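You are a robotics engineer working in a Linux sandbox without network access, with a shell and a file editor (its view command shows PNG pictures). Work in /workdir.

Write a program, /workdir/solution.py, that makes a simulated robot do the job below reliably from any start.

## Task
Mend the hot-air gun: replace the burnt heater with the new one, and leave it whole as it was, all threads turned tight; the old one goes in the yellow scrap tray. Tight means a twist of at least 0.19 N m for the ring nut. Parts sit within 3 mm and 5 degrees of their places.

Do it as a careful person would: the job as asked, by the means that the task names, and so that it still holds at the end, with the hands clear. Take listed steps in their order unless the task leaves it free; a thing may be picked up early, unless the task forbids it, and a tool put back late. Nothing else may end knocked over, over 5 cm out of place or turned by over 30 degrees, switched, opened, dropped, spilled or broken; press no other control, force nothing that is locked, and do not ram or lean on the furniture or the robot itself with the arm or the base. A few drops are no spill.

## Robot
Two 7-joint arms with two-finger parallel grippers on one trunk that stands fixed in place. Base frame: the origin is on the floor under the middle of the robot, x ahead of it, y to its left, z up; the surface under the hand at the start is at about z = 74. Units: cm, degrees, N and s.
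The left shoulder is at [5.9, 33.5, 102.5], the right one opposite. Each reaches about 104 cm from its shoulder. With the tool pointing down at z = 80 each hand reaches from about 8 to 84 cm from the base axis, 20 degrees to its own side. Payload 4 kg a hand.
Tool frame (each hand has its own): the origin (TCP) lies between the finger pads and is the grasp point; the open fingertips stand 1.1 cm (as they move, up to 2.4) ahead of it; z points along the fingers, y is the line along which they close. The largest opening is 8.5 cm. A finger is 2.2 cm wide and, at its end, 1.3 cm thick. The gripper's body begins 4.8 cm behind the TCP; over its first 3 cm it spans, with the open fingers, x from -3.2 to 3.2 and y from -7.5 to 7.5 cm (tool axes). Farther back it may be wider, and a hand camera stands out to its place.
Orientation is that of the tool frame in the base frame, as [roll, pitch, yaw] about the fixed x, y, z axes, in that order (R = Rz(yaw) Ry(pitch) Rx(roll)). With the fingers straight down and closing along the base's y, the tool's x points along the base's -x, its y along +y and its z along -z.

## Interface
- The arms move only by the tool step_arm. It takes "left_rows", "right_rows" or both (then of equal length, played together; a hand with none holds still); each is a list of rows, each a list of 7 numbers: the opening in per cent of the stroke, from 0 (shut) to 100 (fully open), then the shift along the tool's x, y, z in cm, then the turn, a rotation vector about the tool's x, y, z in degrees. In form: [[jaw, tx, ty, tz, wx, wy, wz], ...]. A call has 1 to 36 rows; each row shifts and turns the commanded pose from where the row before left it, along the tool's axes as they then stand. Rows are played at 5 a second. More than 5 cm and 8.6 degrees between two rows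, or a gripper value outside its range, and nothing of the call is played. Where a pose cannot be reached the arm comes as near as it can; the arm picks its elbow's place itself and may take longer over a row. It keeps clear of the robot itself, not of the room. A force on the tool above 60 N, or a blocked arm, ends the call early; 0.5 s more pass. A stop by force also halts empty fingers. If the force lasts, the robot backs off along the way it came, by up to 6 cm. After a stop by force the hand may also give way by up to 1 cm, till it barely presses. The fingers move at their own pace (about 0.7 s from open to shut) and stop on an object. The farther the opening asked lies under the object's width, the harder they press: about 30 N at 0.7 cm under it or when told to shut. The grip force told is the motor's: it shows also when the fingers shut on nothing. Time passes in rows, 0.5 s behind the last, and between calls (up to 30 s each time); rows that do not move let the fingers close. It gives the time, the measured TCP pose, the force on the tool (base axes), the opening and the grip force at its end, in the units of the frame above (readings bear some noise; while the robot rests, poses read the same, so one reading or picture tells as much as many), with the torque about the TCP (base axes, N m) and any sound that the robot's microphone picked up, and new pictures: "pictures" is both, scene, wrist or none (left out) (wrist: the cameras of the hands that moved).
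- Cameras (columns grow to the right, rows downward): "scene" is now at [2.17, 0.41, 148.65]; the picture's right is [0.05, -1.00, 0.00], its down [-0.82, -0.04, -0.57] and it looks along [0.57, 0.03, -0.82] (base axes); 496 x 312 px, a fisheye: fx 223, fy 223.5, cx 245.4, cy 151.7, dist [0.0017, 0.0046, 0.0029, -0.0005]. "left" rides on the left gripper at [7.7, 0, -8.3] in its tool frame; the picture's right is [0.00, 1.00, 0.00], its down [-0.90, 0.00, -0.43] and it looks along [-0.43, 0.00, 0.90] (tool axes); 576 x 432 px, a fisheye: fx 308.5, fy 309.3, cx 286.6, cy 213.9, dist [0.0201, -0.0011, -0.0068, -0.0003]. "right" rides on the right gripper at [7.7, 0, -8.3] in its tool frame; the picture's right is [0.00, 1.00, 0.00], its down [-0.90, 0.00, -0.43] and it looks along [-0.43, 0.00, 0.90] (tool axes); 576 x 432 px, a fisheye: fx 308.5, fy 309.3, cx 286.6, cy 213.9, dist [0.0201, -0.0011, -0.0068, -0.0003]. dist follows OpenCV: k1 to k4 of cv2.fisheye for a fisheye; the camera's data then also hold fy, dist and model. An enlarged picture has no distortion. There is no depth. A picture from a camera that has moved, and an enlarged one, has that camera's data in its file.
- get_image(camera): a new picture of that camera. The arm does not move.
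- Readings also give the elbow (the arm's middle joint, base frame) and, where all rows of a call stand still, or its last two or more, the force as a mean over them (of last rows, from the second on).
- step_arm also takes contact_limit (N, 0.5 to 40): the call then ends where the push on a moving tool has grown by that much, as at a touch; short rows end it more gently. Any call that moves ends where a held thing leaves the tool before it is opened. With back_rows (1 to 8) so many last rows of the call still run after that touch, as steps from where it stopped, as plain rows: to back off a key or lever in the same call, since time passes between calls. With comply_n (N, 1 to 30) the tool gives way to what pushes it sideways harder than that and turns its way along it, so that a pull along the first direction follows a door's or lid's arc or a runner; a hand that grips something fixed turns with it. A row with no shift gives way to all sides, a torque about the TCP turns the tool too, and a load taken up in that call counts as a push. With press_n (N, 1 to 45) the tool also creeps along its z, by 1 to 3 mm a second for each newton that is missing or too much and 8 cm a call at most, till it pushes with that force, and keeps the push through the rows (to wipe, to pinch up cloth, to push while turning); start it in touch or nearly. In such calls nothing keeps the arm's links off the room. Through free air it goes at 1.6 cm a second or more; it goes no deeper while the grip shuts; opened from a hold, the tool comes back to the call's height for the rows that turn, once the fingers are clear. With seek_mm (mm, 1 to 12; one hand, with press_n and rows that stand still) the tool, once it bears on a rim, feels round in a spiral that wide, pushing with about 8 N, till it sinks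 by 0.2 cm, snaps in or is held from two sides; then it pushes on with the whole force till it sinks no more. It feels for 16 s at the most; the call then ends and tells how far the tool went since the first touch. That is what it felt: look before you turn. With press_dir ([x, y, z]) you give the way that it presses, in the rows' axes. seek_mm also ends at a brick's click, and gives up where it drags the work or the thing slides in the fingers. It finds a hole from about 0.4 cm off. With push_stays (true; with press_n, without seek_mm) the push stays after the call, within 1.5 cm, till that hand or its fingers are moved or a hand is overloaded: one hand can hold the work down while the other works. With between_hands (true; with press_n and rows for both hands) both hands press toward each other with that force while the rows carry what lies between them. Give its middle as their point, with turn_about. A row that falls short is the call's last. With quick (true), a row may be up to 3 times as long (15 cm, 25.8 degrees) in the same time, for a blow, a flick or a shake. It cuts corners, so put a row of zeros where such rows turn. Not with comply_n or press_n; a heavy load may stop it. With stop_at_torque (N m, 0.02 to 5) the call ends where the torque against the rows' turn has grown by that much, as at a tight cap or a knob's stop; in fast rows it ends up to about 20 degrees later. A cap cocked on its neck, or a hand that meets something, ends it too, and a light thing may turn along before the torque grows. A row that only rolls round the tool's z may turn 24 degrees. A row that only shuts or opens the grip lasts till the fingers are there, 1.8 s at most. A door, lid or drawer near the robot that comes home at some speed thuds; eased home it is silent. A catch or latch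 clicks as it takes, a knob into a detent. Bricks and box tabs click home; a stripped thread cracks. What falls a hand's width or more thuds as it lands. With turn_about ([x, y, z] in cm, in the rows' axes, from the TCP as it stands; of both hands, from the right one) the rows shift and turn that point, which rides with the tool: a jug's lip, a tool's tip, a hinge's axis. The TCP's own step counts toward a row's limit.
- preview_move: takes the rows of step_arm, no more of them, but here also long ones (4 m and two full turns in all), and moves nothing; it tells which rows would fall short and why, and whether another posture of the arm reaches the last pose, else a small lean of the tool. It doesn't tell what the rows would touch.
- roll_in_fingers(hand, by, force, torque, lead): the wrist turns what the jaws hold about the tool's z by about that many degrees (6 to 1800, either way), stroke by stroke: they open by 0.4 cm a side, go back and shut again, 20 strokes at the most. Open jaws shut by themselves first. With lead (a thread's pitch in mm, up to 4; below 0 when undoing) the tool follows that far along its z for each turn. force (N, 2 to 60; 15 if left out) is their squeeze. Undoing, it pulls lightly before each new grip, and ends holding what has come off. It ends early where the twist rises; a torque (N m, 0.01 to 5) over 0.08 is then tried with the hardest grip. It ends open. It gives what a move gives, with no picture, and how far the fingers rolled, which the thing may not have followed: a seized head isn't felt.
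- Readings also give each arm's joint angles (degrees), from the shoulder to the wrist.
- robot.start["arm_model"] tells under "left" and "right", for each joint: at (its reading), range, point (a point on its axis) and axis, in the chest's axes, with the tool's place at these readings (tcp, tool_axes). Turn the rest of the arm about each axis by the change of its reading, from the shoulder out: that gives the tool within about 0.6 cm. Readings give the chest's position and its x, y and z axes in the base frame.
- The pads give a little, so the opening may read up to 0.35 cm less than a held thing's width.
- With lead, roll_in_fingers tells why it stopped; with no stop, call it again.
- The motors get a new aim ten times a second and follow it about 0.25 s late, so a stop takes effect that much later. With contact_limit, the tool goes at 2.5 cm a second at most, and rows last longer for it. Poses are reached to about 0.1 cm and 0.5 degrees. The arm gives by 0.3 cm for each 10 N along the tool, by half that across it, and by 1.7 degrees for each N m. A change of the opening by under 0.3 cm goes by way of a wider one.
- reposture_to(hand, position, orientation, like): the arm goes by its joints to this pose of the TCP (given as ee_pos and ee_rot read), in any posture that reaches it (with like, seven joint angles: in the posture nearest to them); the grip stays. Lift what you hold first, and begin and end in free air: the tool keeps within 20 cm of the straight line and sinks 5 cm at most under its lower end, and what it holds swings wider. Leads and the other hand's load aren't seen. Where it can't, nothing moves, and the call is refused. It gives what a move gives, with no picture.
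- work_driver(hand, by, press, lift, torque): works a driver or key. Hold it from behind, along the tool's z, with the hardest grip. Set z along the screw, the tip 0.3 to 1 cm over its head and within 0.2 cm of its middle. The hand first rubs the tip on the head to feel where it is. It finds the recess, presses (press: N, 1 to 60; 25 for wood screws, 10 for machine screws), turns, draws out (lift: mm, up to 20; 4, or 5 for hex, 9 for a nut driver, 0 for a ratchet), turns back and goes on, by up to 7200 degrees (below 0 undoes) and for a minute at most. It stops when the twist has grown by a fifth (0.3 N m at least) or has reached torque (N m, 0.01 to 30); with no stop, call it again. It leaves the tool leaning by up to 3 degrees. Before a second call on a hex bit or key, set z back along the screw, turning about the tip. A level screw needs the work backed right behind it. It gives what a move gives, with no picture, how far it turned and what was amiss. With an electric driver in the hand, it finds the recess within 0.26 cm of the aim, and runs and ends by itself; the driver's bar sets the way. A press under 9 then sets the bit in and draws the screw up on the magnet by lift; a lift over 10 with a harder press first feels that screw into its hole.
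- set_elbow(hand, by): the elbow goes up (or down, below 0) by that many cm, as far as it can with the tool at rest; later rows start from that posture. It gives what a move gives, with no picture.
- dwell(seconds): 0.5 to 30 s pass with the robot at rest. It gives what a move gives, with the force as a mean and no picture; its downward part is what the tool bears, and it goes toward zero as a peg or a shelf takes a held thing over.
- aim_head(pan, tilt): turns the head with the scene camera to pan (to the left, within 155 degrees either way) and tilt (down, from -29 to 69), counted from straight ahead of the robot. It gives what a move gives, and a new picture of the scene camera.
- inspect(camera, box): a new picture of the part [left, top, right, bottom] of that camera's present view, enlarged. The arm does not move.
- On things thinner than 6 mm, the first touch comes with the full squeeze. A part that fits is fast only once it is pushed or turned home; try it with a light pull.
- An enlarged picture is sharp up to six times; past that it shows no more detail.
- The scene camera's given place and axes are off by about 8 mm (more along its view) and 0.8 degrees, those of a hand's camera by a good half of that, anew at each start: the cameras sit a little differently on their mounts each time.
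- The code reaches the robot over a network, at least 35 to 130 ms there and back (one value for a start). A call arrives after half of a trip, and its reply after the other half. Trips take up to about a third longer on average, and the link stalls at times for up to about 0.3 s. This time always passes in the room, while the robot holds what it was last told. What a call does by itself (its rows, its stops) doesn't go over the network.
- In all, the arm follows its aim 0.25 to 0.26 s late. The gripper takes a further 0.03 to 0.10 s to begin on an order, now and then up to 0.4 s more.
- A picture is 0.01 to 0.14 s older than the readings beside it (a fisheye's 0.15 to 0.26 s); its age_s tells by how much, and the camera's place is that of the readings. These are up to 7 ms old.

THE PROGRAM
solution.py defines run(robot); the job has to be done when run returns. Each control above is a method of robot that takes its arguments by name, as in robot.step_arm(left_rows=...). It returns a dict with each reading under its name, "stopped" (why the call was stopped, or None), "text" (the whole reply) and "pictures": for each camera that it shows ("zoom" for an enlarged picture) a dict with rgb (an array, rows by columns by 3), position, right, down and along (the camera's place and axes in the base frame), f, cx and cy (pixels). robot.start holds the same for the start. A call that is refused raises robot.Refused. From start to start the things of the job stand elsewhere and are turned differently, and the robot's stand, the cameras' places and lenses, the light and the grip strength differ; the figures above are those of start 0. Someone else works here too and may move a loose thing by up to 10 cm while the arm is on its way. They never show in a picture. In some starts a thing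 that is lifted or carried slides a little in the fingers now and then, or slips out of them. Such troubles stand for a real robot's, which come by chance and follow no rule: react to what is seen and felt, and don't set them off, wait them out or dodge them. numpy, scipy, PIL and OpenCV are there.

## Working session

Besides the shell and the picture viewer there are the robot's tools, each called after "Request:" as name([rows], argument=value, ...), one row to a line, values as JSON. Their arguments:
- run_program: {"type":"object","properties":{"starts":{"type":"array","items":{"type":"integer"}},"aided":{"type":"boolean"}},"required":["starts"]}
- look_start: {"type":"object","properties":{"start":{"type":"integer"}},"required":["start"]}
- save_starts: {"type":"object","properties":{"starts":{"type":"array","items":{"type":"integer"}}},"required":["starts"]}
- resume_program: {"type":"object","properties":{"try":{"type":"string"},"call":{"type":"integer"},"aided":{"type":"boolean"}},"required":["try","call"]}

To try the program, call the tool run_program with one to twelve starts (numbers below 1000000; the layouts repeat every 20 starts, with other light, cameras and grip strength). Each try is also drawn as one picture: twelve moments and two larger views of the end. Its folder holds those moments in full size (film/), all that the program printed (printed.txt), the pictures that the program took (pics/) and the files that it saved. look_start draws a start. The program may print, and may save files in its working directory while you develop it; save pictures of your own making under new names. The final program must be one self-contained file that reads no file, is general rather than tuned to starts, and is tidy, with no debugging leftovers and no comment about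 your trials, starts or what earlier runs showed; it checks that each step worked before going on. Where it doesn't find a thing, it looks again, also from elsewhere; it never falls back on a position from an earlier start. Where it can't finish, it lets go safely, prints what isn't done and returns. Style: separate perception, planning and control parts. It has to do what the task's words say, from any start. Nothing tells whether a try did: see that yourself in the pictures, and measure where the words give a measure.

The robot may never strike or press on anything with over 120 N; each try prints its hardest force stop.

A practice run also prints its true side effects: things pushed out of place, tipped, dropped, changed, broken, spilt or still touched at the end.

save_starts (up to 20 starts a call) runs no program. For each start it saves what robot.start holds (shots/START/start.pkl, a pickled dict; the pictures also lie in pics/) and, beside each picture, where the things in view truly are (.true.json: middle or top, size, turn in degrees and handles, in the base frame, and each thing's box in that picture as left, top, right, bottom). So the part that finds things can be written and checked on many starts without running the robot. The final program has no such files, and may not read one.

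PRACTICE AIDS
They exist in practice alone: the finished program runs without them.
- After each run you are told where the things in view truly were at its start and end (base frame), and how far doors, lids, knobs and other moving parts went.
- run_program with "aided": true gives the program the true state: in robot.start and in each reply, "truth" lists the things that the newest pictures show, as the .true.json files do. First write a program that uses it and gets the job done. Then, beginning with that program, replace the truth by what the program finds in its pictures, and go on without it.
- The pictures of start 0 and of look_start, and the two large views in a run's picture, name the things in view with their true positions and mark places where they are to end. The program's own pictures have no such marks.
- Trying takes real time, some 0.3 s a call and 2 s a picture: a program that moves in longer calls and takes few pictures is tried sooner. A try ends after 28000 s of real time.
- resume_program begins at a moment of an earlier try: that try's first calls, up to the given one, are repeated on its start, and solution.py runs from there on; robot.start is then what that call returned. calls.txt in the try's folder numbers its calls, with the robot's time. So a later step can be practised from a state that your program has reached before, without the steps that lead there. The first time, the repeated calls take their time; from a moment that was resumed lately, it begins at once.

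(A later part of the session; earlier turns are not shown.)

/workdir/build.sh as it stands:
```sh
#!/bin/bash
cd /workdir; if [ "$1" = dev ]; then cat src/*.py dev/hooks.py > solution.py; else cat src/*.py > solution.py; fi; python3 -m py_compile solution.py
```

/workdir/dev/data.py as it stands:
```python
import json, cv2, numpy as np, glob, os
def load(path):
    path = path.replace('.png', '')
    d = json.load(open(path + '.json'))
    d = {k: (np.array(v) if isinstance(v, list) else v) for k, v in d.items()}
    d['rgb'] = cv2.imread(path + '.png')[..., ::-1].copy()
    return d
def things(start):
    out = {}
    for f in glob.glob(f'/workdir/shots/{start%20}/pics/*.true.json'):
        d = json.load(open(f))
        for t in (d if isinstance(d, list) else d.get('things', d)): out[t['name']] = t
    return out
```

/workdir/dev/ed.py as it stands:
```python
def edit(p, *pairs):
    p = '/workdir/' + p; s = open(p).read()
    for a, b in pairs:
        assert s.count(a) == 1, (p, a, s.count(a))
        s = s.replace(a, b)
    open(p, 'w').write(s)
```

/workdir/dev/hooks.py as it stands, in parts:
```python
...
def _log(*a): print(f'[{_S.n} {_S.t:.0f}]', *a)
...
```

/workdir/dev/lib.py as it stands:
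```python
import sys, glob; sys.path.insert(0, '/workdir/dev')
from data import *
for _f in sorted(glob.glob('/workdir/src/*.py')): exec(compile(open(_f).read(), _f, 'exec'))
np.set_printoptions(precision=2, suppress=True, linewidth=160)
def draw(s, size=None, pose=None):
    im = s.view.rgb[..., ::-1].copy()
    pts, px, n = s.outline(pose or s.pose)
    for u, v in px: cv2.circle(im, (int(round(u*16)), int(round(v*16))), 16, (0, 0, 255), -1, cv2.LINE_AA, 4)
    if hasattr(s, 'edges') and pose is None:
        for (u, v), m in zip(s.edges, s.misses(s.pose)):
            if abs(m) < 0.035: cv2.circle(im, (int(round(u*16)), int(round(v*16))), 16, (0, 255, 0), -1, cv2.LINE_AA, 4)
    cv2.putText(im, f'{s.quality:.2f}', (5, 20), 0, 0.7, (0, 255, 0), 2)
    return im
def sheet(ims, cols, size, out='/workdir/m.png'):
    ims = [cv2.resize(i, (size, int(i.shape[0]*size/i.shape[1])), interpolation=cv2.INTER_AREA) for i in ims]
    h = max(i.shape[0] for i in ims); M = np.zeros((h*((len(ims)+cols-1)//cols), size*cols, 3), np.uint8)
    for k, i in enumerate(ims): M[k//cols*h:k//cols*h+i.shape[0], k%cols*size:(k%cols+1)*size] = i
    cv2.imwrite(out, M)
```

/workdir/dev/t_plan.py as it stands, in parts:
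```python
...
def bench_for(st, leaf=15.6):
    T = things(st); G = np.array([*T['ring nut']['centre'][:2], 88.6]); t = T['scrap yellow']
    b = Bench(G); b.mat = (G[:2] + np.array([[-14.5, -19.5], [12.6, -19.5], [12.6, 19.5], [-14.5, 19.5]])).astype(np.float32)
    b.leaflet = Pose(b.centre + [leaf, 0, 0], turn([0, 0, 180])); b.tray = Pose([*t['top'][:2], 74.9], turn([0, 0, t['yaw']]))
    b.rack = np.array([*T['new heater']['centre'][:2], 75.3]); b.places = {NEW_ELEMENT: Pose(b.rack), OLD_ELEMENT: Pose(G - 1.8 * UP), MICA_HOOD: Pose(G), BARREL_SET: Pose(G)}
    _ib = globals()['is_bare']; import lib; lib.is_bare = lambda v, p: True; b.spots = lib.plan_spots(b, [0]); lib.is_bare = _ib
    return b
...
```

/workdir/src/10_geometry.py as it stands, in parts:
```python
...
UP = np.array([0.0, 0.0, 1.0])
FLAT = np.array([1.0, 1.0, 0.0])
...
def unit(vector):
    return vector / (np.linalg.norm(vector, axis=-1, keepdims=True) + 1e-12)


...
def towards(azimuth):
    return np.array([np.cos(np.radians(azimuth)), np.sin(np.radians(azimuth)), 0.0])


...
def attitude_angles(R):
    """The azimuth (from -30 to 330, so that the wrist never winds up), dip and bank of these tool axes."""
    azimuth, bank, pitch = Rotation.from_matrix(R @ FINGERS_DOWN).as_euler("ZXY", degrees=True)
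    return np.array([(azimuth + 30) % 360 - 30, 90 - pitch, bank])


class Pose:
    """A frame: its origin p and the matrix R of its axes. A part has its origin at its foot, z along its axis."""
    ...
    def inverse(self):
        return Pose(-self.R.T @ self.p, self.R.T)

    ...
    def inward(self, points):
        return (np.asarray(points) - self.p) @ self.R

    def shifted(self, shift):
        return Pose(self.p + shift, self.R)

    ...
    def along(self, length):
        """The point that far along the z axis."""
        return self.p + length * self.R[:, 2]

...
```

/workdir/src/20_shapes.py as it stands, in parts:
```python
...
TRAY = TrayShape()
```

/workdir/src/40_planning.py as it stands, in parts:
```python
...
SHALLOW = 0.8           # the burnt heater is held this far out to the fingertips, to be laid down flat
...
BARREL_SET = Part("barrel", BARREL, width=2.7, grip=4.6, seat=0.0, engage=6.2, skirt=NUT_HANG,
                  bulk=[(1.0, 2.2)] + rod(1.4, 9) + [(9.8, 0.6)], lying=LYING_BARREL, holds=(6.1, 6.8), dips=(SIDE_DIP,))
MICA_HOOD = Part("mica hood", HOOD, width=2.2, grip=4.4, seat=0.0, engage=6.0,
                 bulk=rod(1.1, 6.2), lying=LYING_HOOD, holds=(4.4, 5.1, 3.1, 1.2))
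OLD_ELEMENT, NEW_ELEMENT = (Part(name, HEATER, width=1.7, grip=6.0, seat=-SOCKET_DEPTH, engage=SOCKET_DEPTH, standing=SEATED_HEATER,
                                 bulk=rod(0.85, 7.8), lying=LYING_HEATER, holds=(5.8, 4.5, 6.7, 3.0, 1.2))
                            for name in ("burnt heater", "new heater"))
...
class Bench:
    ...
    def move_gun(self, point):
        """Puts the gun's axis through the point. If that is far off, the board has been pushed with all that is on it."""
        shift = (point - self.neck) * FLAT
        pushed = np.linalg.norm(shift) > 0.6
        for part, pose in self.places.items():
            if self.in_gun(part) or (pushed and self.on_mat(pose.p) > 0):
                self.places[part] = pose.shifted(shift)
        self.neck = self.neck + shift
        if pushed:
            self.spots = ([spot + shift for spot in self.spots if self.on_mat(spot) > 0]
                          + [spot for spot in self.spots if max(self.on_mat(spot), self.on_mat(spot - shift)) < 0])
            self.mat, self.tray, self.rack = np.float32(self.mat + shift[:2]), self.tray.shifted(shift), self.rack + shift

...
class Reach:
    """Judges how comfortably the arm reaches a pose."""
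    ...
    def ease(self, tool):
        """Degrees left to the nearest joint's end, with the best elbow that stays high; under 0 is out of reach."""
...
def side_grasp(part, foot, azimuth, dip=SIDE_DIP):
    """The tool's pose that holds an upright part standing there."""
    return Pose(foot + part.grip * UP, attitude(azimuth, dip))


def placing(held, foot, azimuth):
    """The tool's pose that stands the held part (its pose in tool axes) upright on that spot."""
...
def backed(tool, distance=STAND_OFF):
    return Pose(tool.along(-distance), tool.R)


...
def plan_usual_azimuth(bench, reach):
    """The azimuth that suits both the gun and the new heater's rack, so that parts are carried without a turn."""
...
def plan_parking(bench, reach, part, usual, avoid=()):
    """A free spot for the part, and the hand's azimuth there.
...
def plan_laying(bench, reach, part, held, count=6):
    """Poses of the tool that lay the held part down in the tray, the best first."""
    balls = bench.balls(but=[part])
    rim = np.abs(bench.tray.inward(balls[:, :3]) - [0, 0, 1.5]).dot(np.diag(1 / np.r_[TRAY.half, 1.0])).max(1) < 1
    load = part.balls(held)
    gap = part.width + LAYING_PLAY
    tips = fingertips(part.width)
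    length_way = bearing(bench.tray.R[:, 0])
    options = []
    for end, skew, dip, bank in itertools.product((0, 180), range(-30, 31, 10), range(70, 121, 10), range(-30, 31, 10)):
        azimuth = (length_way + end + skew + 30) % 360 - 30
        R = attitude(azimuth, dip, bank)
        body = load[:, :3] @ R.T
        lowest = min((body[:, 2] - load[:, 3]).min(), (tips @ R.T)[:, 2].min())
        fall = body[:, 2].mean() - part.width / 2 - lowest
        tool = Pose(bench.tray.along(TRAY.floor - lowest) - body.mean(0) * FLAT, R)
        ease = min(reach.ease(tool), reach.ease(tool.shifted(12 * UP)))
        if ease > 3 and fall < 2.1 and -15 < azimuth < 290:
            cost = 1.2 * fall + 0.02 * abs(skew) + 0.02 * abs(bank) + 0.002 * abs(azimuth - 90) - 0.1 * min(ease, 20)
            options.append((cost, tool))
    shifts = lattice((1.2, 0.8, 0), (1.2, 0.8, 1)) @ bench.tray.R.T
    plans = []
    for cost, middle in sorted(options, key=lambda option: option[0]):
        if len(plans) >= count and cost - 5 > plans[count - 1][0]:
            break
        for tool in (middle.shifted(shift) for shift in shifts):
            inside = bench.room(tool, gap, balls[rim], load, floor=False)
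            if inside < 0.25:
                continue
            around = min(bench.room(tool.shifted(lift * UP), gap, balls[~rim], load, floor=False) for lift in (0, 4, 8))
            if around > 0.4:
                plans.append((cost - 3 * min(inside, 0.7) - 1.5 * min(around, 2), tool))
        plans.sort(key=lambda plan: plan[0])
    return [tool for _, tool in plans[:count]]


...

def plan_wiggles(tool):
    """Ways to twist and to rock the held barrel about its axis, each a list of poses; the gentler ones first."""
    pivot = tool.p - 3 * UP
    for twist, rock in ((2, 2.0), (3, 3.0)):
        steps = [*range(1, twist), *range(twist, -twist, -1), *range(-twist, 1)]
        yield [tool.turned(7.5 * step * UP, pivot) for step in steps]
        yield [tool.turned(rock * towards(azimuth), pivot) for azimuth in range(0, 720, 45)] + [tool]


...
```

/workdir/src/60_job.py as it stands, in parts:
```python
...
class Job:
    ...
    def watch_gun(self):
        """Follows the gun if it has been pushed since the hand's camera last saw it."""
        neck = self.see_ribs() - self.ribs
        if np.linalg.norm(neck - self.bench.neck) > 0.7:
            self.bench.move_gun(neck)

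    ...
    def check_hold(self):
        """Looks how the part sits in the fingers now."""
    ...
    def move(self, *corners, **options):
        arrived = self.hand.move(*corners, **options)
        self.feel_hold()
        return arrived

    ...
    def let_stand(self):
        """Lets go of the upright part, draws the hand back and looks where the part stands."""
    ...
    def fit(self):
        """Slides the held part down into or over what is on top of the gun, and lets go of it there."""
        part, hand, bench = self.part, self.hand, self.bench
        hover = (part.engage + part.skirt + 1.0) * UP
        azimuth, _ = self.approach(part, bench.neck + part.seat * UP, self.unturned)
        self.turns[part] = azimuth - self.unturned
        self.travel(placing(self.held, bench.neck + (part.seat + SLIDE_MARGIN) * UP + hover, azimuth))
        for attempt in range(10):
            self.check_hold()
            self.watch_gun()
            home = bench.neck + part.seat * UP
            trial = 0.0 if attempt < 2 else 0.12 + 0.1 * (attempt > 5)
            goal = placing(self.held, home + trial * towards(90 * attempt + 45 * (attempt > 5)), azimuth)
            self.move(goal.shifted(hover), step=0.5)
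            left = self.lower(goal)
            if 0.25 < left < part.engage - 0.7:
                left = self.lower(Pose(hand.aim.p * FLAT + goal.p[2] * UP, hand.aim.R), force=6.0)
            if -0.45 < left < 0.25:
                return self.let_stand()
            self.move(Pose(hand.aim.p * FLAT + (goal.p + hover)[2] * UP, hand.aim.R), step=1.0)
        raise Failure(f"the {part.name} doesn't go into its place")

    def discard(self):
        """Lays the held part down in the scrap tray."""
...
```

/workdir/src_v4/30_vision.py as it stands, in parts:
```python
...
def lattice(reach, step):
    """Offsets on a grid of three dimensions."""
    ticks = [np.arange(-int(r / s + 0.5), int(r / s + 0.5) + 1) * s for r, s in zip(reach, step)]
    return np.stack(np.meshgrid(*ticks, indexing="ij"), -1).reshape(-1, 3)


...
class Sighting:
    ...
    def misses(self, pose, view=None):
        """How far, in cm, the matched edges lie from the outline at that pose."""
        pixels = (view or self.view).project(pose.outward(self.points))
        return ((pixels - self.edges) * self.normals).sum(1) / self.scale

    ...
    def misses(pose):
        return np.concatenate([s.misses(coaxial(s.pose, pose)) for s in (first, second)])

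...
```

```bash
cd /workdir && ls runs/033_start75; cat dev/digest.py; cat dev/t_plan.py; grep -h "tray (" runs/0[12]*_start*/log.txt | grep -v "None$" | head -60 | cut -c1-140
```

```text
calls.txt
film
film.png
log.txt
pics
printed.txt
solution.py
import glob,re,sys,numpy as np
for f in sorted(glob.glob(f'/workdir/runs/{sys.argv[1]}_*/log.txt')):
    L=open(f).read().split('\n'); num=lambda s: np.array([float(x) for x in re.findall(r'-?\d+\.?\d*', s)])
    held=[(np.linalg.norm(num(l.split('slid')[1])), float(l.split(' q ')[1].split()[0])) for l in L if ' held ' in l and 'slid' in l] or [(0,1)]
    see=[float(l.split(' q ')[1].split()[0]) for l in L if '  see ' in l]
    low=[l.split()[-1] for l in L if '] lower' in l]
    hood=''.join(l.split()[-1][0] for l in L if 'hood_is_down' in l)
    tw=[l.split()[-1] for l in L if '] twist' in l]; nh=[l.split()[-1] for l in L if 'nut_height' in l]
    ribs=max([np.linalg.norm(num(l.split('ribs')[1])) for l in L if '  ribs ' in l][1:] or [0])
    print(f.split('/')[-2][9:], f'slid {max(h[0] for h in held):.2f} qh {min(h[1] for h in held):.2f} qs {min(see):.2f}/{len(see)} ribs {ribs:.2f}', hood, 'low', ' '.join(low), 'tw', ' '.join(tw), 'nut', ' '.join(nh), 'takes', sum('] take' in l for l in L), [l[:12] for l in L if l and not l.startswith('[')])
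from lib import *
import pickle, time
def bench_for(st, leaf=15.6):
    T = things(st); G = np.array([*T['ring nut']['centre'][:2], 88.6]); t = T['scrap yellow']
    b = Bench(G); b.mat = (G[:2] + np.array([[-14.5, -19.5], [12.6, -19.5], [12.6, 19.5], [-14.5, 19.5]])).astype(np.float32)
    b.leaflet = Pose(b.centre + [leaf, 0, 0], turn([0, 0, 180])); b.tray = Pose([*t['top'][:2], 74.9], turn([0, 0, t['yaw']]))
    b.rack = np.array([*T['new heater']['centre'][:2], 75.3]); b.places = {NEW_ELEMENT: Pose(b.rack), OLD_ELEMENT: Pose(G - 1.8 * UP), MICA_HOOD: Pose(G), BARREL_SET: Pose(G)}
    _ib = globals()['is_bare']; import lib; lib.is_bare = lambda v, p: True; b.spots = lib.plan_spots(b, [0]); lib.is_bare = _ib
    return b
if __name__ == '__main__':
  reach = Reach(pickle.load(open('/workdir/shots/0/start.pkl', 'rb')), 'left')
  print(reach.shoulder, reach.upper, reach.fore, reach.hand)
  for st in range(20):
    b = bench_for(st); t0 = time.time()
    try: sw = plan_swing(b, reach)
    except Failure as e: sw = str(e)
    az = plan_usual_azimuth(b, reach)
    held = side_grasp(OLD_ELEMENT, b.neck - 1.8 * UP, az); held = backed(held, 0.6).inverse() @ b.places[OLD_ELEMENT]
    keep = b.places; b.places = {NEW_ELEMENT: keep[NEW_ELEMENT]}
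    lay = plan_laying(b, reach, OLD_ELEMENT, held); t1 = time.time(); b.places = keep
    later = [(side_grasp(NEW_ELEMENT, b.rack, az), 4.3), (backed(side_grasp(NEW_ELEMENT, b.rack, az)), 4.3)] + [(l, 2.6) for l in lay[:1]]
    out = []
    for part in (BARREL_SET, MICA_HOOD):
        try:
            foot, a = plan_parking(b, reach, part, az, later); b.places[part] = Pose(foot)
            out.append(f'{(foot - b.centre)[:2]} {a} {np.array(grasp_merit(b, reach, part, foot, a, b.balls(but=[part])))}')
        except Failure as e: out.append(str(e))
    del b.places[OLD_ELEMENT]
    lay = plan_laying(b, reach, OLD_ELEMENT, held)
    print(st, b.neck[:2], sw, az, ' | '.join(out), 'lay', lay and (attitude_angles(lay[0].R).round(), round(reach.ease(lay[0]))), f'{t1-t0:.1f} {time.time()-t1:.1f}')
[18 26]   tray (array([41.92, -9.04, 74.85]), 113, 0.96) [42.2, -8.8, 75.3]
[18 26]   tray (array([42.45, -8.64, 74.86]), 113, 0.8) [42.2, -8.8, 75.3]
[127 252]   tray (array([42.14, -8.87, 74.83]), 113, 0.85) [42.2, -8.8, 75.3]
[18 28]   tray (array([ 44.41, -10.34,  75.02]), 90, 0.99) [44.7, -10.3, 75.3]
[18 28]   tray (array([ 45.08, -10.21,  74.9 ]), 90, 0.93) [44.7, -10.3, 75.3]
[125 264]   tray (array([ 44.78, -10.4 ,  74.78]), 90, 1.0) [44.7, -10.3, 75.3]
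[18 27]   tray (array([47.12,  1.75, 74.89]), 130, 0.96) [47.2, 1.7, 75.3]
[18 27]   tray (array([47.18,  1.87, 74.91]), 130, 0.94) [47.2, 1.7, 75.3]
[121 251]   tray (array([47.32,  1.49, 74.86]), 129, 0.88) [47.2, 1.7, 75.3]
[18 29]   tray (array([45.71,  6.58, 74.99]), 167, 1.0) [45.8, 6.8, 75.3]
[18 29]   tray (array([46.01,  6.95, 75.02]), 167, 0.88) [45.8, 6.8, 75.3]
[18 26]   tray (array([49.49,  8.86, 74.85]), 1, 0.98) [49.7, 9.1, 75.3]
[18 26]   tray (array([50.08,  8.91, 74.91]), 1, 0.95) [49.7, 9.1, 75.3]
[133 273]   tray (array([49.88,  9.16, 74.88]), 2, 1.0) [49.7, 9.1, 75.3]
[18 28]   tray (array([61.66, 12.21, 74.91]), 172, 0.99) [61.9, 12.4, 75.3]
[18 28]   tray (array([62.08, 12.47, 74.96]), 172, 0.99) [61.9, 12.4, 75.3]
[126 266]   tray (array([61.99, 12.47, 74.87]), 171, 1.0) [61.9, 12.4, 75.3]
[18 28]   tray (array([42.31, -6.01, 74.95]), 4, 1.0) [42.3, -5.9, 75.3]
[18 28]   tray (array([42.32, -5.87, 74.95]), 4, 0.98) [42.3, -5.9, 75.3]
[126 283]   tray (array([42.1 , -6.  , 74.93]), 4, 1.0) [42.3, -5.9, 75.3]
[18 27]   tray (array([ 39.53, -15.43,  75.05]), 90, 0.76) [39.7, -15.3, 75.3]
[18 27]   tray (array([ 39.96, -15.36,  74.97]), 90, 0.95) [39.7, -15.3, 75.3]
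[143 300]   tray (array([ 39.62, -15.17,  74.97]), 90, 1.0) [39.7, -15.3, 75.3]
[18 28]   tray (array([43.26,  6.74, 74.93]), 23, 0.66) [43.6, 6.9, 75.3]
[18 28]   tray (array([43.97,  6.9 , 74.94]), 22, 0.96) [43.6, 6.9, 75.3]
[121 271]   tray (array([43.42,  6.75, 74.87]), 22, 0.99) [43.6, 6.9, 75.3]
[18 27]   tray (array([62.74,  0.2 , 74.94]), 95, 0.48) [62.8, 0.5, 75.3]
[18 27]   tray (array([62.91,  0.48, 74.96]), 96, 0.9) [62.8, 0.5, 75.3]
[18 27]   tray (array([62.6 , -8.36, 75.02]), 101, 0.56) [62.7, -8.3, 75.3]
[18 27]   tray (array([63.09, -8.09, 75.04]), 101, 0.57) [62.7, -8.3, 75.3]
[20 37]   tray (array([62.82, -8.38, 75.09]), 100, 0.93) [62.7, -8.3, 75.3]
[123 270]   tray (array([62.9 , -8.76, 75.02]), 100, 0.51) [62.7, -8.3, 75.3]
[125 274]   tray (array([62.86, -8.44, 75.09]), 100, 0.82) [62.7, -8.3, 75.3]
[18 27]   tray (array([56.79,  3.  , 74.99]), 105, 0.54) [56.9, 2.9, 75.3]
[18 27]   tray (array([56.93,  2.89, 74.97]), 103, 0.67) [56.9, 2.9, 75.3]
[121 258]   tray (array([57.04,  2.8 , 74.98]), 105, 0.73) [56.9, 2.9, 75.3]
[20 29]   tray (array([46.94,  1.61, 74.87]), 130, 0.99) [47.2, 1.7, 75.3]
[20 29]   tray (array([47.41,  1.87, 74.93]), 129, 0.9) [47.2, 1.7, 75.3]
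[127 270]   tray (array([47.2 ,  1.56, 74.87]), 129, 0.98) [47.2, 1.7, 75.3]
[20 33]   tray (array([45.67,  6.7 , 74.91]), 166, 0.78) [45.8, 6.8, 75.3]
[20 33]   tray (array([46.06,  6.91, 74.99]), 166, 0.91) [45.8, 6.8, 75.3]
[127 289]   tray (array([45.65,  6.76, 74.91]), 166, 0.99) [45.8, 6.8, 75.3]
[20 30]   tray (array([40.31, -0.38, 74.86]), 142, 0.79) [40.4, -0.2, 75.3]
[20 30]   tray (array([40.59, -0.1 , 74.98]), 142, 0.98) [40.4, -0.2, 75.3]
[20 29]   tray (array([ 39.41, -15.19,  75.03]), 90, 0.94) [39.7, -15.3, 75.3]
[20 29]   tray (array([ 39.85, -15.15,  74.97]), 89, 0.9) [39.7, -15.3, 75.3]
[20 30]   tray (array([47.01,  1.66, 74.89]), 130, 0.9) [47.2, 1.7, 75.3]
[20 30]   tray (array([47.32,  1.75, 74.89]), 130, 0.96) [47.2, 1.7, 75.3]
[20 30]   tray (array([49.62,  8.95, 74.95]), 1, 0.98) [49.7, 9.1, 75.3]
[20 30]   tray (array([49.98,  8.88, 74.97]), 1, 0.98) [49.7, 9.1, 75.3]
[20 31]   tray (array([42.11, -6.14, 75.03]), 4, 1.0) [42.3, -5.9, 75.3]
[20 31]   tray (array([42.45, -5.85, 75.02]), 4, 0.99) [42.3, -5.9, 75.3]
[20 30]   tray (array([ 44.29, -10.12,  75.03]), 90, 0.8) [44.7, -10.3, 75.3]
[20 30]   tray (array([ 44.8 , -10.03,  74.99]), 90, 0.98) [44.7, -10.3, 75.3]
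[20 30]   tray (array([ 54.63, -15.37,  75.03]), 90, 1.0) [54.7, -15.3, 75.3]
[20 30]   tray (array([ 54.99, -15.29,  74.96]), 90, 0.98) [54.7, -15.3, 75.3]
[20 29]   tray (array([61.96, -6.73, 74.93]), 82, 0.63) [62.2, -6.7, 75.3]
[20 29]   tray (array([62.27, -6.69, 74.95]), 81, 0.68) [62.2, -6.7, 75.3]
[20 31]   tray (array([56.87,  3.  , 74.99]), 104, 0.52) [56.9, 2.9, 75.3]
[20 31]   tray (array([57.12,  3.04, 74.95]), 105, 0.67) [56.9, 2.9, 75.3]
```

```bash
cd /workdir && cat > dev/t_lay.py <<'EOF'
from lib import *
import pickle, time
from t_plan import bench_for
reach = Reach(pickle.load(open('/workdir/shots/0/start.pkl', 'rb')), 'left')
for st in range(20):
    b = bench_for(st); t0 = time.time()
    az = plan_usual_azimuth(b, reach)
    held = backed(side_grasp(OLD_ELEMENT, b.neck - 1.8 * UP, az), SHALLOW).inverse() @ b.places[OLD_ELEMENT]
    for part in (BARREL_SET, MICA_HOOD):
        foot, a = plan_parking(b, reach, part, az); b.places[part] = Pose(foot)
    del b.places[OLD_ELEMENT]
    lay = plan_laying(b, reach, OLD_ELEMENT, held); out = ''
    for t in lay[:2]:
        p = t @ held; way = unit(p.R[:, 2] * FLAT)
        out += f' | {attitude_angles(t.R).round()} ease {reach.ease(t):.0f} ends {b.tray.inward(p.p)[:2].round(1)} {b.tray.inward(p.p + 7.8 * way)[:2].round(1)}'
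    print(st, len(lay), out, f'{time.time()-t0:.1f}')
EOF
cd dev && head -12 lib.py && cd .. && ./build.sh && cd dev && python3 t_lay.py
```

```text
import sys, glob; sys.path.insert(0, '/workdir/dev')
from data import *
for _f in sorted(glob.glob('/workdir/src/*.py')): exec(compile(open(_f).read(), _f, 'exec'))
np.set_printoptions(precision=2, suppress=True, linewidth=160)
def draw(s, size=None, pose=None):
    im = s.view.rgb[..., ::-1].copy()
    pts, px, n = s.outline(pose or s.pose)
    for u, v in px: cv2.circle(im, (int(round(u*16)), int(round(v*16))), 16, (0, 0, 255), -1, cv2.LINE_AA, 4)
    if hasattr(s, 'edges') and pose is None:
        for (u, v), m in zip(s.edges, s.misses(s.pose)):
            if abs(m) < 0.035: cv2.circle(im, (int(round(u*16)), int(round(v*16))), 16, (0, 255, 0), -1, cv2.LINE_AA, 4)
    cv2.putText(im, f'{s.quality:.2f}', (5, 20), 0, 0.7, (0, 255, 0), 2)
0 6  | [142. 100.   0.] ease 49 ends [-4.  0.] [ 3.8 -0. ] | [142.  90.   0.] ease 45 ends [-5.  0.] [2.8 0. ] 5.2
1 6  | [ 90. 100.   0.] ease 29 ends [-4.  0.] [ 3.8 -0. ] | [ 90. 100.   0.] ease 31 ends [-5.2  0. ] [ 2.6 -0. ] 4.1
2 6  | [  4. 100.   0.] ease 46 ends [-4.  0.] [ 3.8 -0. ] | [  4. 100.   0.] ease 44 ends [-2.8  0. ] [ 5. -0.] 4.7
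3 6  | [ 90. 100.   0.] ease 32 ends [-4.  0.] [ 3.8 -0. ] | [ 90. 100.   0.] ease 34 ends [-5.2  0. ] [ 2.6 -0. ] 3.4
4 6  | [270. 100.   0.] ease 33 ends [ 4. -0.] [-3.8  0. ] | [270. 100.   0.] ease 31 ends [ 5.2 -0. ] [-2.6  0. ] 3.1
5 6  | [261. 100.   0.] ease 27 ends [-4.  0.] [3.8 0. ] | [261. 100.   0.] ease 29 ends [-2.8  0. ] [5. 0.] 7.3
6 6  | [ 22. 100.   0.] ease 32 ends [4. 0.] [-3.8  0. ] | [ 22. 100.   0.] ease 33 ends [5.2 0. ] [-2.6  0. ] 5.5
7 6  | [104. 100.   0.] ease 31 ends [4. 0.] [-3.8  0. ] | [104. 100.   0.] ease 28 ends [ 2.8 -0. ] [-5. -0.] 11.5
8 6  | [ 80. 100.   0.] ease 45 ends [4. 0.] [-3.8  0. ] | [ 80. 100.   0.] ease 46 ends [5.2 0. ] [-2.6  0. ] 4.9
9 6  | [276.  90.   0.] ease 32 ends [ 2.6 -0. ] [-5.2 -0. ] | [276. 100.   0.] ease 36 ends [5.2 0. ] [-2.6  0. ] 8.3
10 6  | [ 90. 100.   0.] ease 32 ends [-4.  0.] [ 3.8 -0. ] | [ 90. 100.   0.] ease 34 ends [-5.2  0. ] [ 2.6 -0. ] 4.5
11 6  | [ 90. 100.   0.] ease 32 ends [-4.  0.] [ 3.8 -0. ] | [ 90. 100.   0.] ease 34 ends [-5.2  0. ] [ 2.6 -0. ] 4.4
12 6  | [ 97. 100.   0.] ease 26 ends [-2.8  0. ] [5. 0.] | [97. 90.  0.] ease 35 ends [-2.6  0. ] [ 5.2 -0. ] 5.4
13 6  | [129.  90.   0.] ease 54 ends [-5.  0.] [2.8 0. ] | [129. 100. -10.] ease 46 ends [-5.2  0.1] [ 2.6 -0.1] 4.7
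14 6  | [280. 100.   0.] ease 30 ends [-4.  0.] [3.8 0. ] | [280. 100.   0.] ease 28 ends [-5.2  0. ] [2.6 0. ] 8.1
15 6  | [ 90. 100.   0.] ease 38 ends [-4.  0.] [ 3.8 -0. ] | [ 90. 100.   0.] ease 40 ends [-5.2  0. ] [ 2.6 -0. ] 4.4
16 6  | [113. 100.   0.] ease 35 ends [ 4. -0.] [-3.8 -0. ] | [113.  90.   0.] ease 43 ends [2.6 0. ] [-5.2  0. ] 5.4
17 6  | [-14. 100.   0.] ease 29 ends [ 4. -0.] [-3.8 -0. ] | [-14. 100.   0.] ease 27 ends [ 2.8 -0. ] [-5. -0.] 5.7
18 6  | [182. 100.   0.] ease 47 ends [ 4. -0.] [-3.8  0. ] | [182. 100.   0.] ease 45 ends [ 2.8 -0. ] [-5.  0.] 14.3
19 6  | [172. 100.   0.] ease 28 ends [-5.2 -0. ] [2.6 0. ] | [172.  90.   0.] ease 38 ends [-3.8 -0. ] [ 4. -0.] 13.2
```

```bash
cd /workdir && cat > /tmp/e.py <<'EOF'
import sys; sys.path.insert(0, '/workdir/dev')
from ed import edit
edit('src/40_planning.py',
("""        tool = Pose(bench.tray.along(TRAY.floor - lowest) - body.mean(0) * FLAT, R)
""", """        fallen = body[0] * FLAT + (part.shape.middle - part.bulk[0, 0]) * unit((body[-1] - body[0]) * FLAT)
        tool = Pose(bench.tray.along(TRAY.floor - lowest) - fallen, R)
"""),
("""    shifts = lattice((1.2, 0.8, 0), (1.2, 0.8, 1)) @ bench.tray.R.T
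""", """    shifts = lattice((0.7, 0.8, 0), (0.7, 0.8, 1)) @ bench.tray.R.T
"""),
("""        for tool in (middle.shifted(shift) for shift in shifts):
            inside""", """        for shift in shifts:
            tool = middle.shifted(shift)
            inside"""),
("""plans.append((cost - 3 * min(inside, 0.7) - 1.5 * min(around, 2), tool))""",
 """plans.append((cost + 0.4 * np.linalg.norm(shift) - 3 * min(inside, 0.7) - 1.5 * min(around, 2), tool))"""),
('''"""Poses of the tool that lay the held part down in the tray, the best first."""''',
 '''"""Poses of the tool that lay the held part down, so that it falls over near the tray's middle; the best first."""'''),
)
EOF
python3 /tmp/e.py && cd dev && python3 t_lay.py; grep -n -B3 -A12 "tray (array(\[62.79" ../runs/033_start74/log.txt | cut -c1-200 | head -5; sed -n 120,135p ../runs/033_start74/calls.txt | cut -c1-160
```

```text
0 6  | [142. 100.   0.] ease 49 ends [-3.9  0. ] [3.9 0. ] | [142. 100. -10.] ease 47 ends [-3.9  0.1] [ 3.9 -0.1] 5.9
1 6  | [ 90. 100.   0.] ease 29 ends [-3.9  0. ] [ 3.9 -0. ] | [ 90. 100.   0.] ease 30 ends [-4.6  0. ] [ 3.2 -0. ] 4.3
2 6  | [  4. 100.   0.] ease 46 ends [-3.9 -0. ] [ 3.9 -0. ] | [  4. 100.   0.] ease 45 ends [-3.2  0. ] [ 4.6 -0. ] 4.6
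3 6  | [ 90. 100.   0.] ease 32 ends [-3.9  0. ] [ 3.9 -0. ] | [ 90. 100.   0.] ease 33 ends [-4.6  0. ] [ 3.2 -0. ] 3.8
4 6  | [270. 100.   0.] ease 33 ends [ 3.9 -0. ] [-3.9  0. ] | [270. 100.   0.] ease 34 ends [ 3.2 -0. ] [-4.6  0. ] 3.0
5 6  | [261. 100.   0.] ease 28 ends [-3.9  0. ] [3.9 0. ] | [261. 100.   0.] ease 28 ends [-3.2  0. ] [4.6 0. ] 6.0
6 6  | [ 22. 100.   0.] ease 32 ends [ 3.9 -0. ] [-3.9 -0. ] | [ 22. 100.   0.] ease 31 ends [ 3.2 -0. ] [-4.6 -0. ] 4.4
7 6  | [104. 100.   0.] ease 29 ends [ 3.2 -0. ] [-4.6 -0. ] | [104. 100.   0.] ease 30 ends [ 3.9 -0. ] [-3.9 -0. ] 8.2
8 6  | [ 80. 100.   0.] ease 44 ends [3.9 0. ] [-3.9  0. ] | [ 80. 100.   0.] ease 43 ends [ 3.2 -0. ] [-4.6 -0. ] 3.4
9 6  | [276. 100.   0.] ease 37 ends [ 4.6 -0. ] [-3.2  0. ] | [276. 100.   0.] ease 38 ends [3.9 0. ] [-3.9  0. ] 7.4
10 6  | [ 90. 100.   0.] ease 32 ends [-3.9  0. ] [ 3.9 -0. ] | [ 90. 100.   0.] ease 33 ends [-4.6  0. ] [ 3.2 -0. ] 4.2
11 6  | [ 90. 100.   0.] ease 32 ends [-3.9  0. ] [ 3.9 -0. ] | [ 90. 100.   0.] ease 33 ends [-4.6  0. ] [ 3.2 -0. ] 3.4
12 6  | [ 97. 100.   0.] ease 27 ends [-3.2 -0. ] [ 4.6 -0. ] | [ 97. 100.   0.] ease 28 ends [-3.9  0. ] [3.9 0. ] 5.7
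13 6  | [129.  90.   0.] ease 53 ends [-4.5 -0. ] [ 3.3 -0. ] | [129.  90. -10.] ease 53 ends [-3.8  0.2] [ 3.9 -0.2] 5.5
14 6  | [280. 100.   0.] ease 30 ends [-3.9  0. ] [3.9 0. ] | [280. 100.   0.] ease 29 ends [-4.6  0. ] [3.2 0. ] 6.5
15 6  | [ 90. 100.   0.] ease 38 ends [-3.9  0. ] [ 3.9 -0. ] | [ 90. 100.   0.] ease 39 ends [-4.6  0. ] [ 3.2 -0. ] 4.5
16 6  | [113. 100.   0.] ease 35 ends [ 3.9 -0. ] [-3.9 -0. ] | [113.  90.   0.] ease 46 ends [3.8 0. ] [-4.  0.] 4.6
17 6  | [-14. 100.   0.] ease 29 ends [ 3.9 -0. ] [-3.9 -0. ] | [-14. 100.   0.] ease 30 ends [ 4.6 -0. ] [-3.2 -0. ] 4.9
18 6  | [182. 100.   0.] ease 47 ends [ 3.9 -0. ] [-3.9  0. ] | [182. 100.   0.] ease 46 ends [ 3.2 -0. ] [-4.6  0. ] 14.7
19 6  | [172.  90.   0.] ease 38 ends [-3.8  0. ] [4. 0.] | [172.  90.  10.] ease 40 ends [-3.8 -0.2] [3.9 0.2] 13.2
44-[123 266]   held new heater at [53.29 -7.66 90.17] lean 0.4 q 0.89 grip [-0.11 -0.04  0.93] slid [-0.13 -0.07  0.11]
45-[124 266]     fused new heater at [53.3  -7.54 90.31] lean 0.3 q2 0.87 by [0.01 0.12 0.15]
46-[127 273]   held new heater at [61.87 -6.55 87.73] lean 50.2 q 0.85 grip [-0.1  -0.03  0.92] slid [-0.09  0.02  0.16]
47:[128 273]   tray (array([62.79, -8.73, 74.91]), 101, 0.62) None
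48-[130 282]    !step_arm row 10 contact [63.51, -11.11, 80.47] [0.0, -0.3, 0.5] 1.67
120 263.2 s step_arm
121 264.9 s step_arm
122 266.4 s step_arm
123 266.5 s inspect
124 266.8 s inspect
125 269.8 s preview_move
126 272.9 s step_arm
127 272.9 s inspect
128 273.5 s get_image
129 279.0 s step_arm
130 281.6 s step_arm
131 282.4 s step_arm
132 283.3 s step_arm
133 286.1 s step_arm
134 286.1 s get_image
135 288.6 s step_arm
```

```bash
cd /workdir && cat > /tmp/sim.py <<'EOF'
import numpy as np
rng=np.random.default_rng(0)
t=np.arange(-9,10)*0.05; G=np.stack(np.meshgrid(t,t),-1).reshape(-1,2)
def bell(p,s): return np.exp(-(p**2).sum(-1)/(2*s*s))
def probe(m,s0,k,s1):
    c=bell(G,s0)
    for x in m: c=c*(1-k*bell(G-x,s1))
    return G[c.argmax()]
def old(a):
    tr=0 if a<2 else 0.12+0.1*(a>5); an=np.radians(90*a+45*(a>5)); return tr*np.array([np.cos(an),np.sin(an)])
for cap in (0.1,0.15):
  for off in (0.1,0.2,0.3,0.4):
    out=[]
    for f in ['old',(0.15,0.7,0.12),(0.2,0.7,0.12),(0.2,0.9,0.1),(0.25,0.6,0.12)]:
        n=[]
        for _ in range(400):
            a=rng.uniform(0,6.3); h=off*np.array([np.cos(a),np.sin(a)]); m=[]
            for i in range(30):
                p=(old(i%10) if f=='old' else probe(m,*f))+rng.normal(0,0.07,2)
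                if np.linalg.norm(p-h)<cap: break
                m.append(p+rng.normal(0,0.02,2))
            else: i=99
            n.append(i+1)
        n=np.array(n); out.append(f'{np.median(n):4.0f} {(n<=10).mean():.2f} {(n<=30).mean():.2f}')
    print(cap,off,' | '.join(out))
EOF
python3 /tmp/sim.py
```

```text
0.1 0.1    2 0.90 1.00 |    2 0.92 0.98 |    2 0.82 0.94 |    2 0.84 0.95 |    2 0.81 0.94
0.1 0.2    8 0.66 0.95 |    6 0.79 0.98 |    6 0.73 0.92 |    6 0.77 0.93 |    5 0.73 0.90
0.1 0.3   20 0.27 0.61 |   13 0.39 0.93 |   12 0.43 0.92 |   12 0.41 0.88 |   10 0.57 0.91
0.1 0.4  100 0.04 0.11 |   26 0.04 0.63 |   20 0.12 0.78 |   22 0.09 0.73 |   20 0.14 0.78
0.15 0.1    1 0.99 1.00 |    1 1.00 1.00 |    1 1.00 1.00 |    1 1.00 1.00 |    1 1.00 1.00
0.15 0.2    4 0.94 1.00 |    3 1.00 1.00 |    3 0.99 1.00 |    3 0.99 1.00 |    3 0.97 1.00
0.15 0.3    9 0.62 0.94 |    8 0.78 1.00 |    6 0.87 1.00 |    7 0.85 1.00 |    6 0.86 1.00
0.15 0.4  100 0.15 0.38 |   17 0.20 0.96 |   14 0.33 0.99 |   13 0.32 1.00 |   12 0.36 0.99
```

```bash
cd /workdir && cat > /tmp/e.py <<'EOF'
import sys; sys.path.insert(0, '/workdir/dev')
from ed import edit
edit('src/40_planning.py',
('''        """Puts the gun's axis through the point. If that is far off, the board has been pushed with all that is on it."""
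        shift = (point - self.neck) * FLAT
        pushed = np.linalg.norm(shift) > 0.6
''', '''        """Takes in a point seen on the gun's axis.

        If it is near, it is averaged with what was known; if far off, the board has been pushed with all that is on it.
        """
        shift = (point - self.neck) * FLAT
        pushed = np.linalg.norm(shift) > 0.6
        if np.linalg.norm(shift) < 0.25:
            shift = 0.4 * shift
'''),
('''def plan_wiggles(tool):''', '''def plan_probe(misses):
    """The offset from its expected place at which a part is likeliest to go in, given those at which it met a rim."""
    def bell(offsets, spread):
        return np.exp(-0.5 * (offsets ** 2).sum(1) / spread ** 2)

    offsets = lattice((0.45, 0.45, 0), (0.05, 0.05, 1))
    chance = bell(offsets, 0.17) * np.prod([1 - 0.7 * bell(offsets - miss, 0.12) for miss in misses], axis=0)
    return offsets[chance.argmax()]


def plan_wiggles(tool):'''))
edit('src/60_job.py',
('''        for attempt in range(10):
            self.check_hold()
            self.watch_gun()
            home = bench.neck + part.seat * UP
            trial = 0.0 if attempt < 2 else 0.12 + 0.1 * (attempt > 5)
            goal = placing(self.held, home + trial * towards(90 * attempt + 45 * (attempt > 5)), azimuth)
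''', '''        misses = []
        for _ in range(30):
            self.check_hold()
            self.watch_gun()
            home = bench.neck + part.seat * UP
            goal = placing(self.held, home + plan_probe(misses), azimuth)
'''),
('''                return self.let_stand()
            self.move(Pose(hand.aim.p * FLAT + (goal.p + hover)[2] * UP, hand.aim.R), step=1.0)
''', '''                return self.let_stand()
            if left > part.engage - 0.7:
                misses.append(((hand.pose @ self.held).p - home) * FLAT)
            self.move(Pose(hand.aim.p * FLAT + (goal.p + hover)[2] * UP, hand.aim.R), step=1.0)
'''))
EOF
python3 /tmp/e.py && sed -n '/def fit/,/def discard/p' src/60_job.py && ./build.sh dev
```

```text
    def fit(self):
        """Slides the held part down into or over what is on top of the gun, and lets go of it there."""
        part, hand, bench = self.part, self.hand, self.bench
        hover = (part.engage + part.skirt + 1.0) * UP
        azimuth, _ = self.approach(part, bench.neck + part.seat * UP, self.unturned)
        self.turns[part] = azimuth - self.unturned
        self.travel(placing(self.held, bench.neck + (part.seat + SLIDE_MARGIN) * UP + hover, azimuth))
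        misses = []
        for _ in range(30):
            self.check_hold()
            self.watch_gun()
            home = bench.neck + part.seat * UP
            goal = placing(self.held, home + plan_probe(misses), azimuth)
            self.move(goal.shifted(hover), step=0.5)
            left = self.lower(goal)
            if 0.25 < left < part.engage - 0.7:
                left = self.lower(Pose(hand.aim.p * FLAT + goal.p[2] * UP, hand.aim.R), force=6.0)
            if -0.45 < left < 0.25:
                return self.let_stand()
            if left > part.engage - 0.7:
                misses.append(((hand.pose @ self.held).p - home) * FLAT)
            self.move(Pose(hand.aim.p * FLAT + (goal.p + hover)[2] * UP, hand.aim.R), step=1.0)
        raise Failure(f"the {part.name} doesn't go into its place")

    def discard(self):
```

```bash
cd /workdir && cat > /tmp/e.py <<'EOF'
import sys; sys.path.insert(0, '/workdir/dev')
from ed import edit
edit('src/60_job.py',
('''            if left > part.engage - 0.7:
                misses.append(((hand.pose @ self.held).p - home) * FLAT)
''', '''            misses.append(((hand.pose @ self.held).p - home) * FLAT)
'''))
EOF
python3 /tmp/e.py
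cat > dev/exp_bias.py <<'EOF'

# ---- experiment: every fit starts with a wrong idea of the gun's axis
_fit = Job.fit
def _biased(self):
    rng = np.random.default_rng(int(abs(self.hand.pose.p.sum()) * 1e4))
    bias = 0.27 * towards(rng.uniform(0, 360)); self.bench.neck = self.bench.neck + bias; keep = self.bench.neck - bias
    _log('BIAS', bias)
    ls = Job.let_stand
    def unb(s): s.bench.neck = keep; ls(s)
    Job.let_stand = unb
    try: _fit(self)
    finally: Job.let_stand = ls
Job.fit = _biased
EOF
cat src/*.py dev/hooks.py dev/exp_bias.py > solution.py; python3 -m py_compile solution.py
```

```text
(no output)
```

Request:
run_program(starts=[74,77,65,79], aided=true)

```text
start 74: the program ran to its end; ended at 615 s after 367 calls; force stops 0; side effects: none; picture: runs/037_start74/film.png
truly, at the start (base frame, cm): new heater middle [45.3, 4.5, 79.2], turned -90.0 degrees; steel barrel middle [53.3, -7.5, 92.4], turned -90.0 degrees; air nozzle middle [53.3, -7.5, 97.0], turned -90.0 degrees; ring nut middle [53.3, -7.5, 89.0], turned -90.0 degrees; scrap yellow top [62.7, -8.3, 75.3], turned 100.0 degrees; hot-air gun handle middle [53.3, -7.5, 82.0], turned -90.0 degrees; hot-air gun board middle [52.3, -7.5, 76.5], turned -90.0 degrees; yellow scrap tray middle [62.7, -8.3, 76.1], turned 100.0 degrees
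truly, at the end (base frame, cm): new heater middle [53.3, -7.5, 90.7], turned -92.0 degrees; mica hood middle [53.2, -7.6, 91.7], turned -86.0 degrees; steel barrel middle [53.2, -7.5, 92.4], turned -85.0 degrees; heat shield ring middle [53.3, -7.6, 89.3], turned -87.0 degrees; air nozzle middle [53.2, -7.5, 97.0], turned -85.0 degrees; ring nut middle [53.3, -7.5, 89.0], turned 36.0 degrees; burnt heater middle [62.7, -7.8, 76.2], turned -166.0 degrees; scrap yellow top [62.7, -8.3, 75.3], turned 100.0 degrees; hot-air gun handle middle [53.3, -7.5, 82.0], turned -92.0 degrees; hot-air gun board middle [52.3, -7.5, 76.5], turned -90.0 degrees; yellow scrap tray middle [62.7, -8.3, 76.1], turned 100.0 degrees
The gun is mended.

start 77: the program ran to its end; ended at 549 s after 253 calls; force stops 0; side effects: none; picture: runs/037_start77/film.png
truly, at the start (base frame, cm): new heater middle [50.3, 14.5, 79.2], turned -90.0 degrees; steel barrel middle [58.3, 2.5, 92.4], turned -90.0 degrees; air nozzle middle [58.3, 2.5, 97.0], turned -90.0 degrees; ring nut middle [58.3, 2.5, 89.0], turned -90.0 degrees; scrap yellow top [45.8, 6.8, 75.3], turned -14.0 degrees; yellow scrap tray middle [45.8, 6.8, 76.1], turned -14.0 degrees
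truly, at the end (base frame, cm): new heater middle [58.3, 2.5, 90.7], turned -90.0 degrees; mica hood middle [58.4, 2.5, 91.7], turned -91.0 degrees; steel barrel middle [58.3, 2.5, 92.4], turned -92.0 degrees; heat shield ring middle [58.3, 2.4, 89.3], turned -97.0 degrees; air nozzle middle [58.3, 2.5, 97.0], turned -92.0 degrees; ring nut middle [58.3, 2.5, 89.0], turned 25.0 degrees; burnt heater middle [45.9, 7.2, 76.1], turned -103.0 degrees; scrap yellow top [45.8, 6.8, 75.3], turned -14.0 degrees; hot-air gun handle middle [58.3, 2.5, 82.0], turned -92.0 degrees; yellow scrap tray middle [45.8, 6.8, 76.1], turned -14.0 degrees; hot-air gun board middle [57.3, 2.5, 76.5], turned -90.0 degrees; hot-air gun leaflet middle [87.8, 29.0, 87.3], turned -77.0 degrees
The gun is mended.

start 65: the program ran to its end; ended at 554 s after 284 calls; force stops 0; side effects: none; picture: runs/037_start65/film.png
truly, at the start (base frame, cm): new heater middle [45.3, 4.5, 79.2], turned -90.0 degrees; steel barrel middle [53.3, -7.5, 92.4], turned -90.0 degrees; air nozzle middle [53.3, -7.5, 97.0], turned -90.0 degrees; ring nut middle [53.3, -7.5, 89.0], turned -90.0 degrees; scrap yellow top [62.2, -6.7, 75.3], turned 81.0 degrees; hot-air gun handle middle [53.3, -7.5, 82.0], turned -90.0 degrees
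truly, at the end (base frame, cm): new heater middle [53.2, -7.5, 90.7], turned -91.0 degrees; mica hood middle [53.3, -7.5, 91.7], turned -92.0 degrees; steel barrel middle [53.3, -7.5, 92.4], turned -92.0 degrees; heat shield ring middle [53.3, -7.5, 89.3], turned -94.0 degrees; air nozzle middle [53.3, -7.5, 97.0], turned -92.0 degrees; ring nut middle [53.3, -7.5, 89.0], turned 25.0 degrees; burnt heater middle [62.0, -6.7, 76.2], turned 172.0 degrees; scrap yellow top [62.2, -6.7, 75.3], turned 81.0 degrees; hot-air gun handle middle [53.3, -7.5, 82.0], turned -92.0 degrees; hot-air gun board middle [52.3, -7.5, 76.5], turned -90.0 degrees; yellow scrap tray middle [62.2, -6.7, 76.1], turned 81.0 degrees; hot-air gun leaflet middle [84.2, 16.3, 87.3], turned -100.0 degrees
The gun is mended.

start 79: the program ran to its end; ended at 559 s after 262 calls; force stops 0; side effects: none; picture: runs/037_start79/film.png
truly, at the start (base frame, cm): new heater middle [50.3, 14.5, 79.2], turned -90.0 degrees; steel barrel middle [58.3, 2.5, 92.4], turned -90.0 degrees; air nozzle middle [58.3, 2.5, 97.0], turned -90.0 degrees; ring nut middle [58.3, 2.5, 89.0], turned -90.0 degrees; scrap yellow top [61.9, 12.4, 75.3], turned -8.0 degrees; hot-air gun handle middle [58.3, 2.5, 82.0], turned -90.0 degrees; yellow scrap tray middle [61.9, 12.4, 76.1], turned -8.0 degrees; hot-air gun board middle [57.3, 2.5, 76.5], turned -90.0 degrees
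truly, at the end (base frame, cm): new heater middle [58.3, 2.5, 90.7], turned -93.0 degrees; mica hood middle [58.3, 2.5, 91.7], turned -90.0 degrees; steel barrel middle [58.3, 2.5, 92.4], turned -90.0 degrees; heat shield ring middle [58.3, 2.5, 89.3], turned -90.0 degrees; air nozzle middle [58.3, 2.5, 97.0], turned -90.0 degrees; ring nut middle [58.3, 2.5, 89.0], turned 11.0 degrees; burnt heater middle [61.8, 12.5, 76.2], turned 84.0 degrees; scrap yellow top [61.9, 12.4, 75.3], turned -8.0 degrees; hot-air gun handle middle [58.3, 2.5, 82.0], turned -92.0 degrees; yellow scrap tray middle [61.9, 12.4, 76.1], turned -8.0 degrees; hot-air gun board middle [57.3, 2.5, 76.5], turned -90.0 degrees; hot-air gun leaflet middle [89.8, 22.3, 87.3], turned -94.0 degrees
The gun is mended.
```

```bash
cd /workdir && for d in runs/037_start*; do echo -n "$d: "; grep -E "^\[[0-9 ]+\] (lower|fit|discard|park|BIAS)" $d/log.txt | awk '{ if ($3=="lower") printf "%s ", $4; else if ($3=="BIAS") printf "B%s%s%s ", $4,$5,$6; else printf "%s| ", $3 }'; echo; done
```

```text
runs/037_start65: 0.05 park| 0.01 park| 0.73 discard| B[-0.26-0.090. 0.16 fit| B[0.030.270. 6.06 6.1 6.13 6.12 6.16 0.11 fit| B[-0.06-0.260. 0.09 fit| 
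runs/037_start74: -0.01 park| -0.06 park| 0.82 discard| B[0.090.260. 0.02 fit| B[-0.14-0.230. 6.04 6.01 6.04 6.06 6.02 6.04 0.03 fit| B[-0.250.110. 6.25 6.22 6.22 6.25 6.22 5.87 6.24 6.25 6.22 6.24 6.25 0.05 fit| 
runs/037_start77: 0.14 park| 0.06 park| 0.74 discard| B[0.230.140. 0.13 fit| B[-0.010.270. 0.17 fit| B[0.23-0.15 0.14 fit| 
runs/037_start79: -0.06 park| -0.11 park| 0.68 discard| B[0.05-0.27 1.77 0.0 fit| B[-0.21-0.160. 6.03 -0.01 fit| B[-0.05-0.270. 0.01 fit| 
```

```bash
cd /workdir && ./build.sh && cp solution.py keep/plain_038.py && cat src/10_geometry.py && python3 -m pyflakes solution.py 2>/dev/null; grep -n -i -E "truth|start [0-9]|trial|debug|earlier run" solution.py; awk '{ if (length($0) > 135) print FILENAME": "FNR": "length($0) }' solution.py
```

```text
"""Mend a hot-air gun: take it apart, swap the burnt heater for the new one, put it together again.

The left hand does the work and holds every part from the side, with its camera on top.
Lengths are in cm, angles in degrees, forces in N.
"""
import contextlib
import itertools

import cv2
import numpy as np
from scipy.optimize import least_squares
from scipy.spatial.transform import Rotation

# ======================================================================================
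# Geometry
# ======================================================================================
UP = np.array([0.0, 0.0, 1.0])
FLAT = np.array([1.0, 1.0, 0.0])
FINGERS_DOWN = np.diag([-1.0, 1.0, -1.0])


class Failure(Exception):
    """A step that could not be brought to its end."""


class Dropped(Failure):
    """A part is neither in the hand nor where it was meant to be."""

    def __init__(self, part, what):
        super().__init__(f"the {part.name} {what}")
        self.part = part


def turn(vector):
    """The rotation matrix of a rotation vector in degrees."""
    return Rotation.from_rotvec(np.asarray(vector, float), degrees=True).as_matrix()


def turn_between(start, end):
    """The rotation vector, in the axes of start, that takes start to end."""
    return Rotation.from_matrix(start.T @ end).as_rotvec(degrees=True)


def unit(vector):
    return vector / (np.linalg.norm(vector, axis=-1, keepdims=True) + 1e-12)


def bearing(vector):
    return float(np.degrees(np.arctan2(vector[1], vector[0])))


def towards(azimuth):
    return np.array([np.cos(np.radians(azimuth)), np.sin(np.radians(azimuth)), 0.0])


def attitude(azimuth, dip, bank=0.0):
    """Tool axes of a hand that comes from that azimuth and points down by dip, camera on top."""
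    return turn([0, 0, azimuth]) @ turn([bank, 0, 0]) @ turn([0, 90 - dip, 0]) @ FINGERS_DOWN


def attitude_angles(R):
    """The azimuth (from -30 to 330, so that the wrist never winds up), dip and bank of these tool axes."""
    azimuth, bank, pitch = Rotation.from_matrix(R @ FINGERS_DOWN).as_euler("ZXY", degrees=True)
    return np.array([(azimuth + 30) % 360 - 30, 90 - pitch, bank])


class Pose:
    """A frame: its origin p and the matrix R of its axes. A part has its origin at its foot, z along its axis."""

    def __init__(self, p, R=None):
        self.p = np.array(p, float)
        self.R = np.eye(3) if R is None else np.array(R, float)

    def __matmul__(self, other):
        return Pose(self.p + self.R @ other.p, self.R @ other.R)

    def inverse(self):
        return Pose(-self.R.T @ self.p, self.R.T)

    def outward(self, points):
        return np.asarray(points) @ self.R.T + self.p

    def inward(self, points):
        return (np.asarray(points) - self.p) @ self.R

    def shifted(self, shift):
        return Pose(self.p + shift, self.R)

    def turned(self, vector, point):
        """The pose turned by that rotation vector about the point."""
        R = turn(vector)
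        return Pose(point + R @ (self.p - point), R @ self.R)

    def along(self, length):
        """The point that far along the z axis."""
        return self.p + length * self.R[:, 2]

    @property
    def lean(self):
        return float(np.degrees(np.arccos(np.clip(self.R[2, 2], -1, 1))))
345:        trials = []
354:                trials.append((score.max(), spun.shifted(best[score.argmax()])))
355:        score, self.pose = max(trials, key=lambda trial: trial[0])
solution.py: 1044: 136
```

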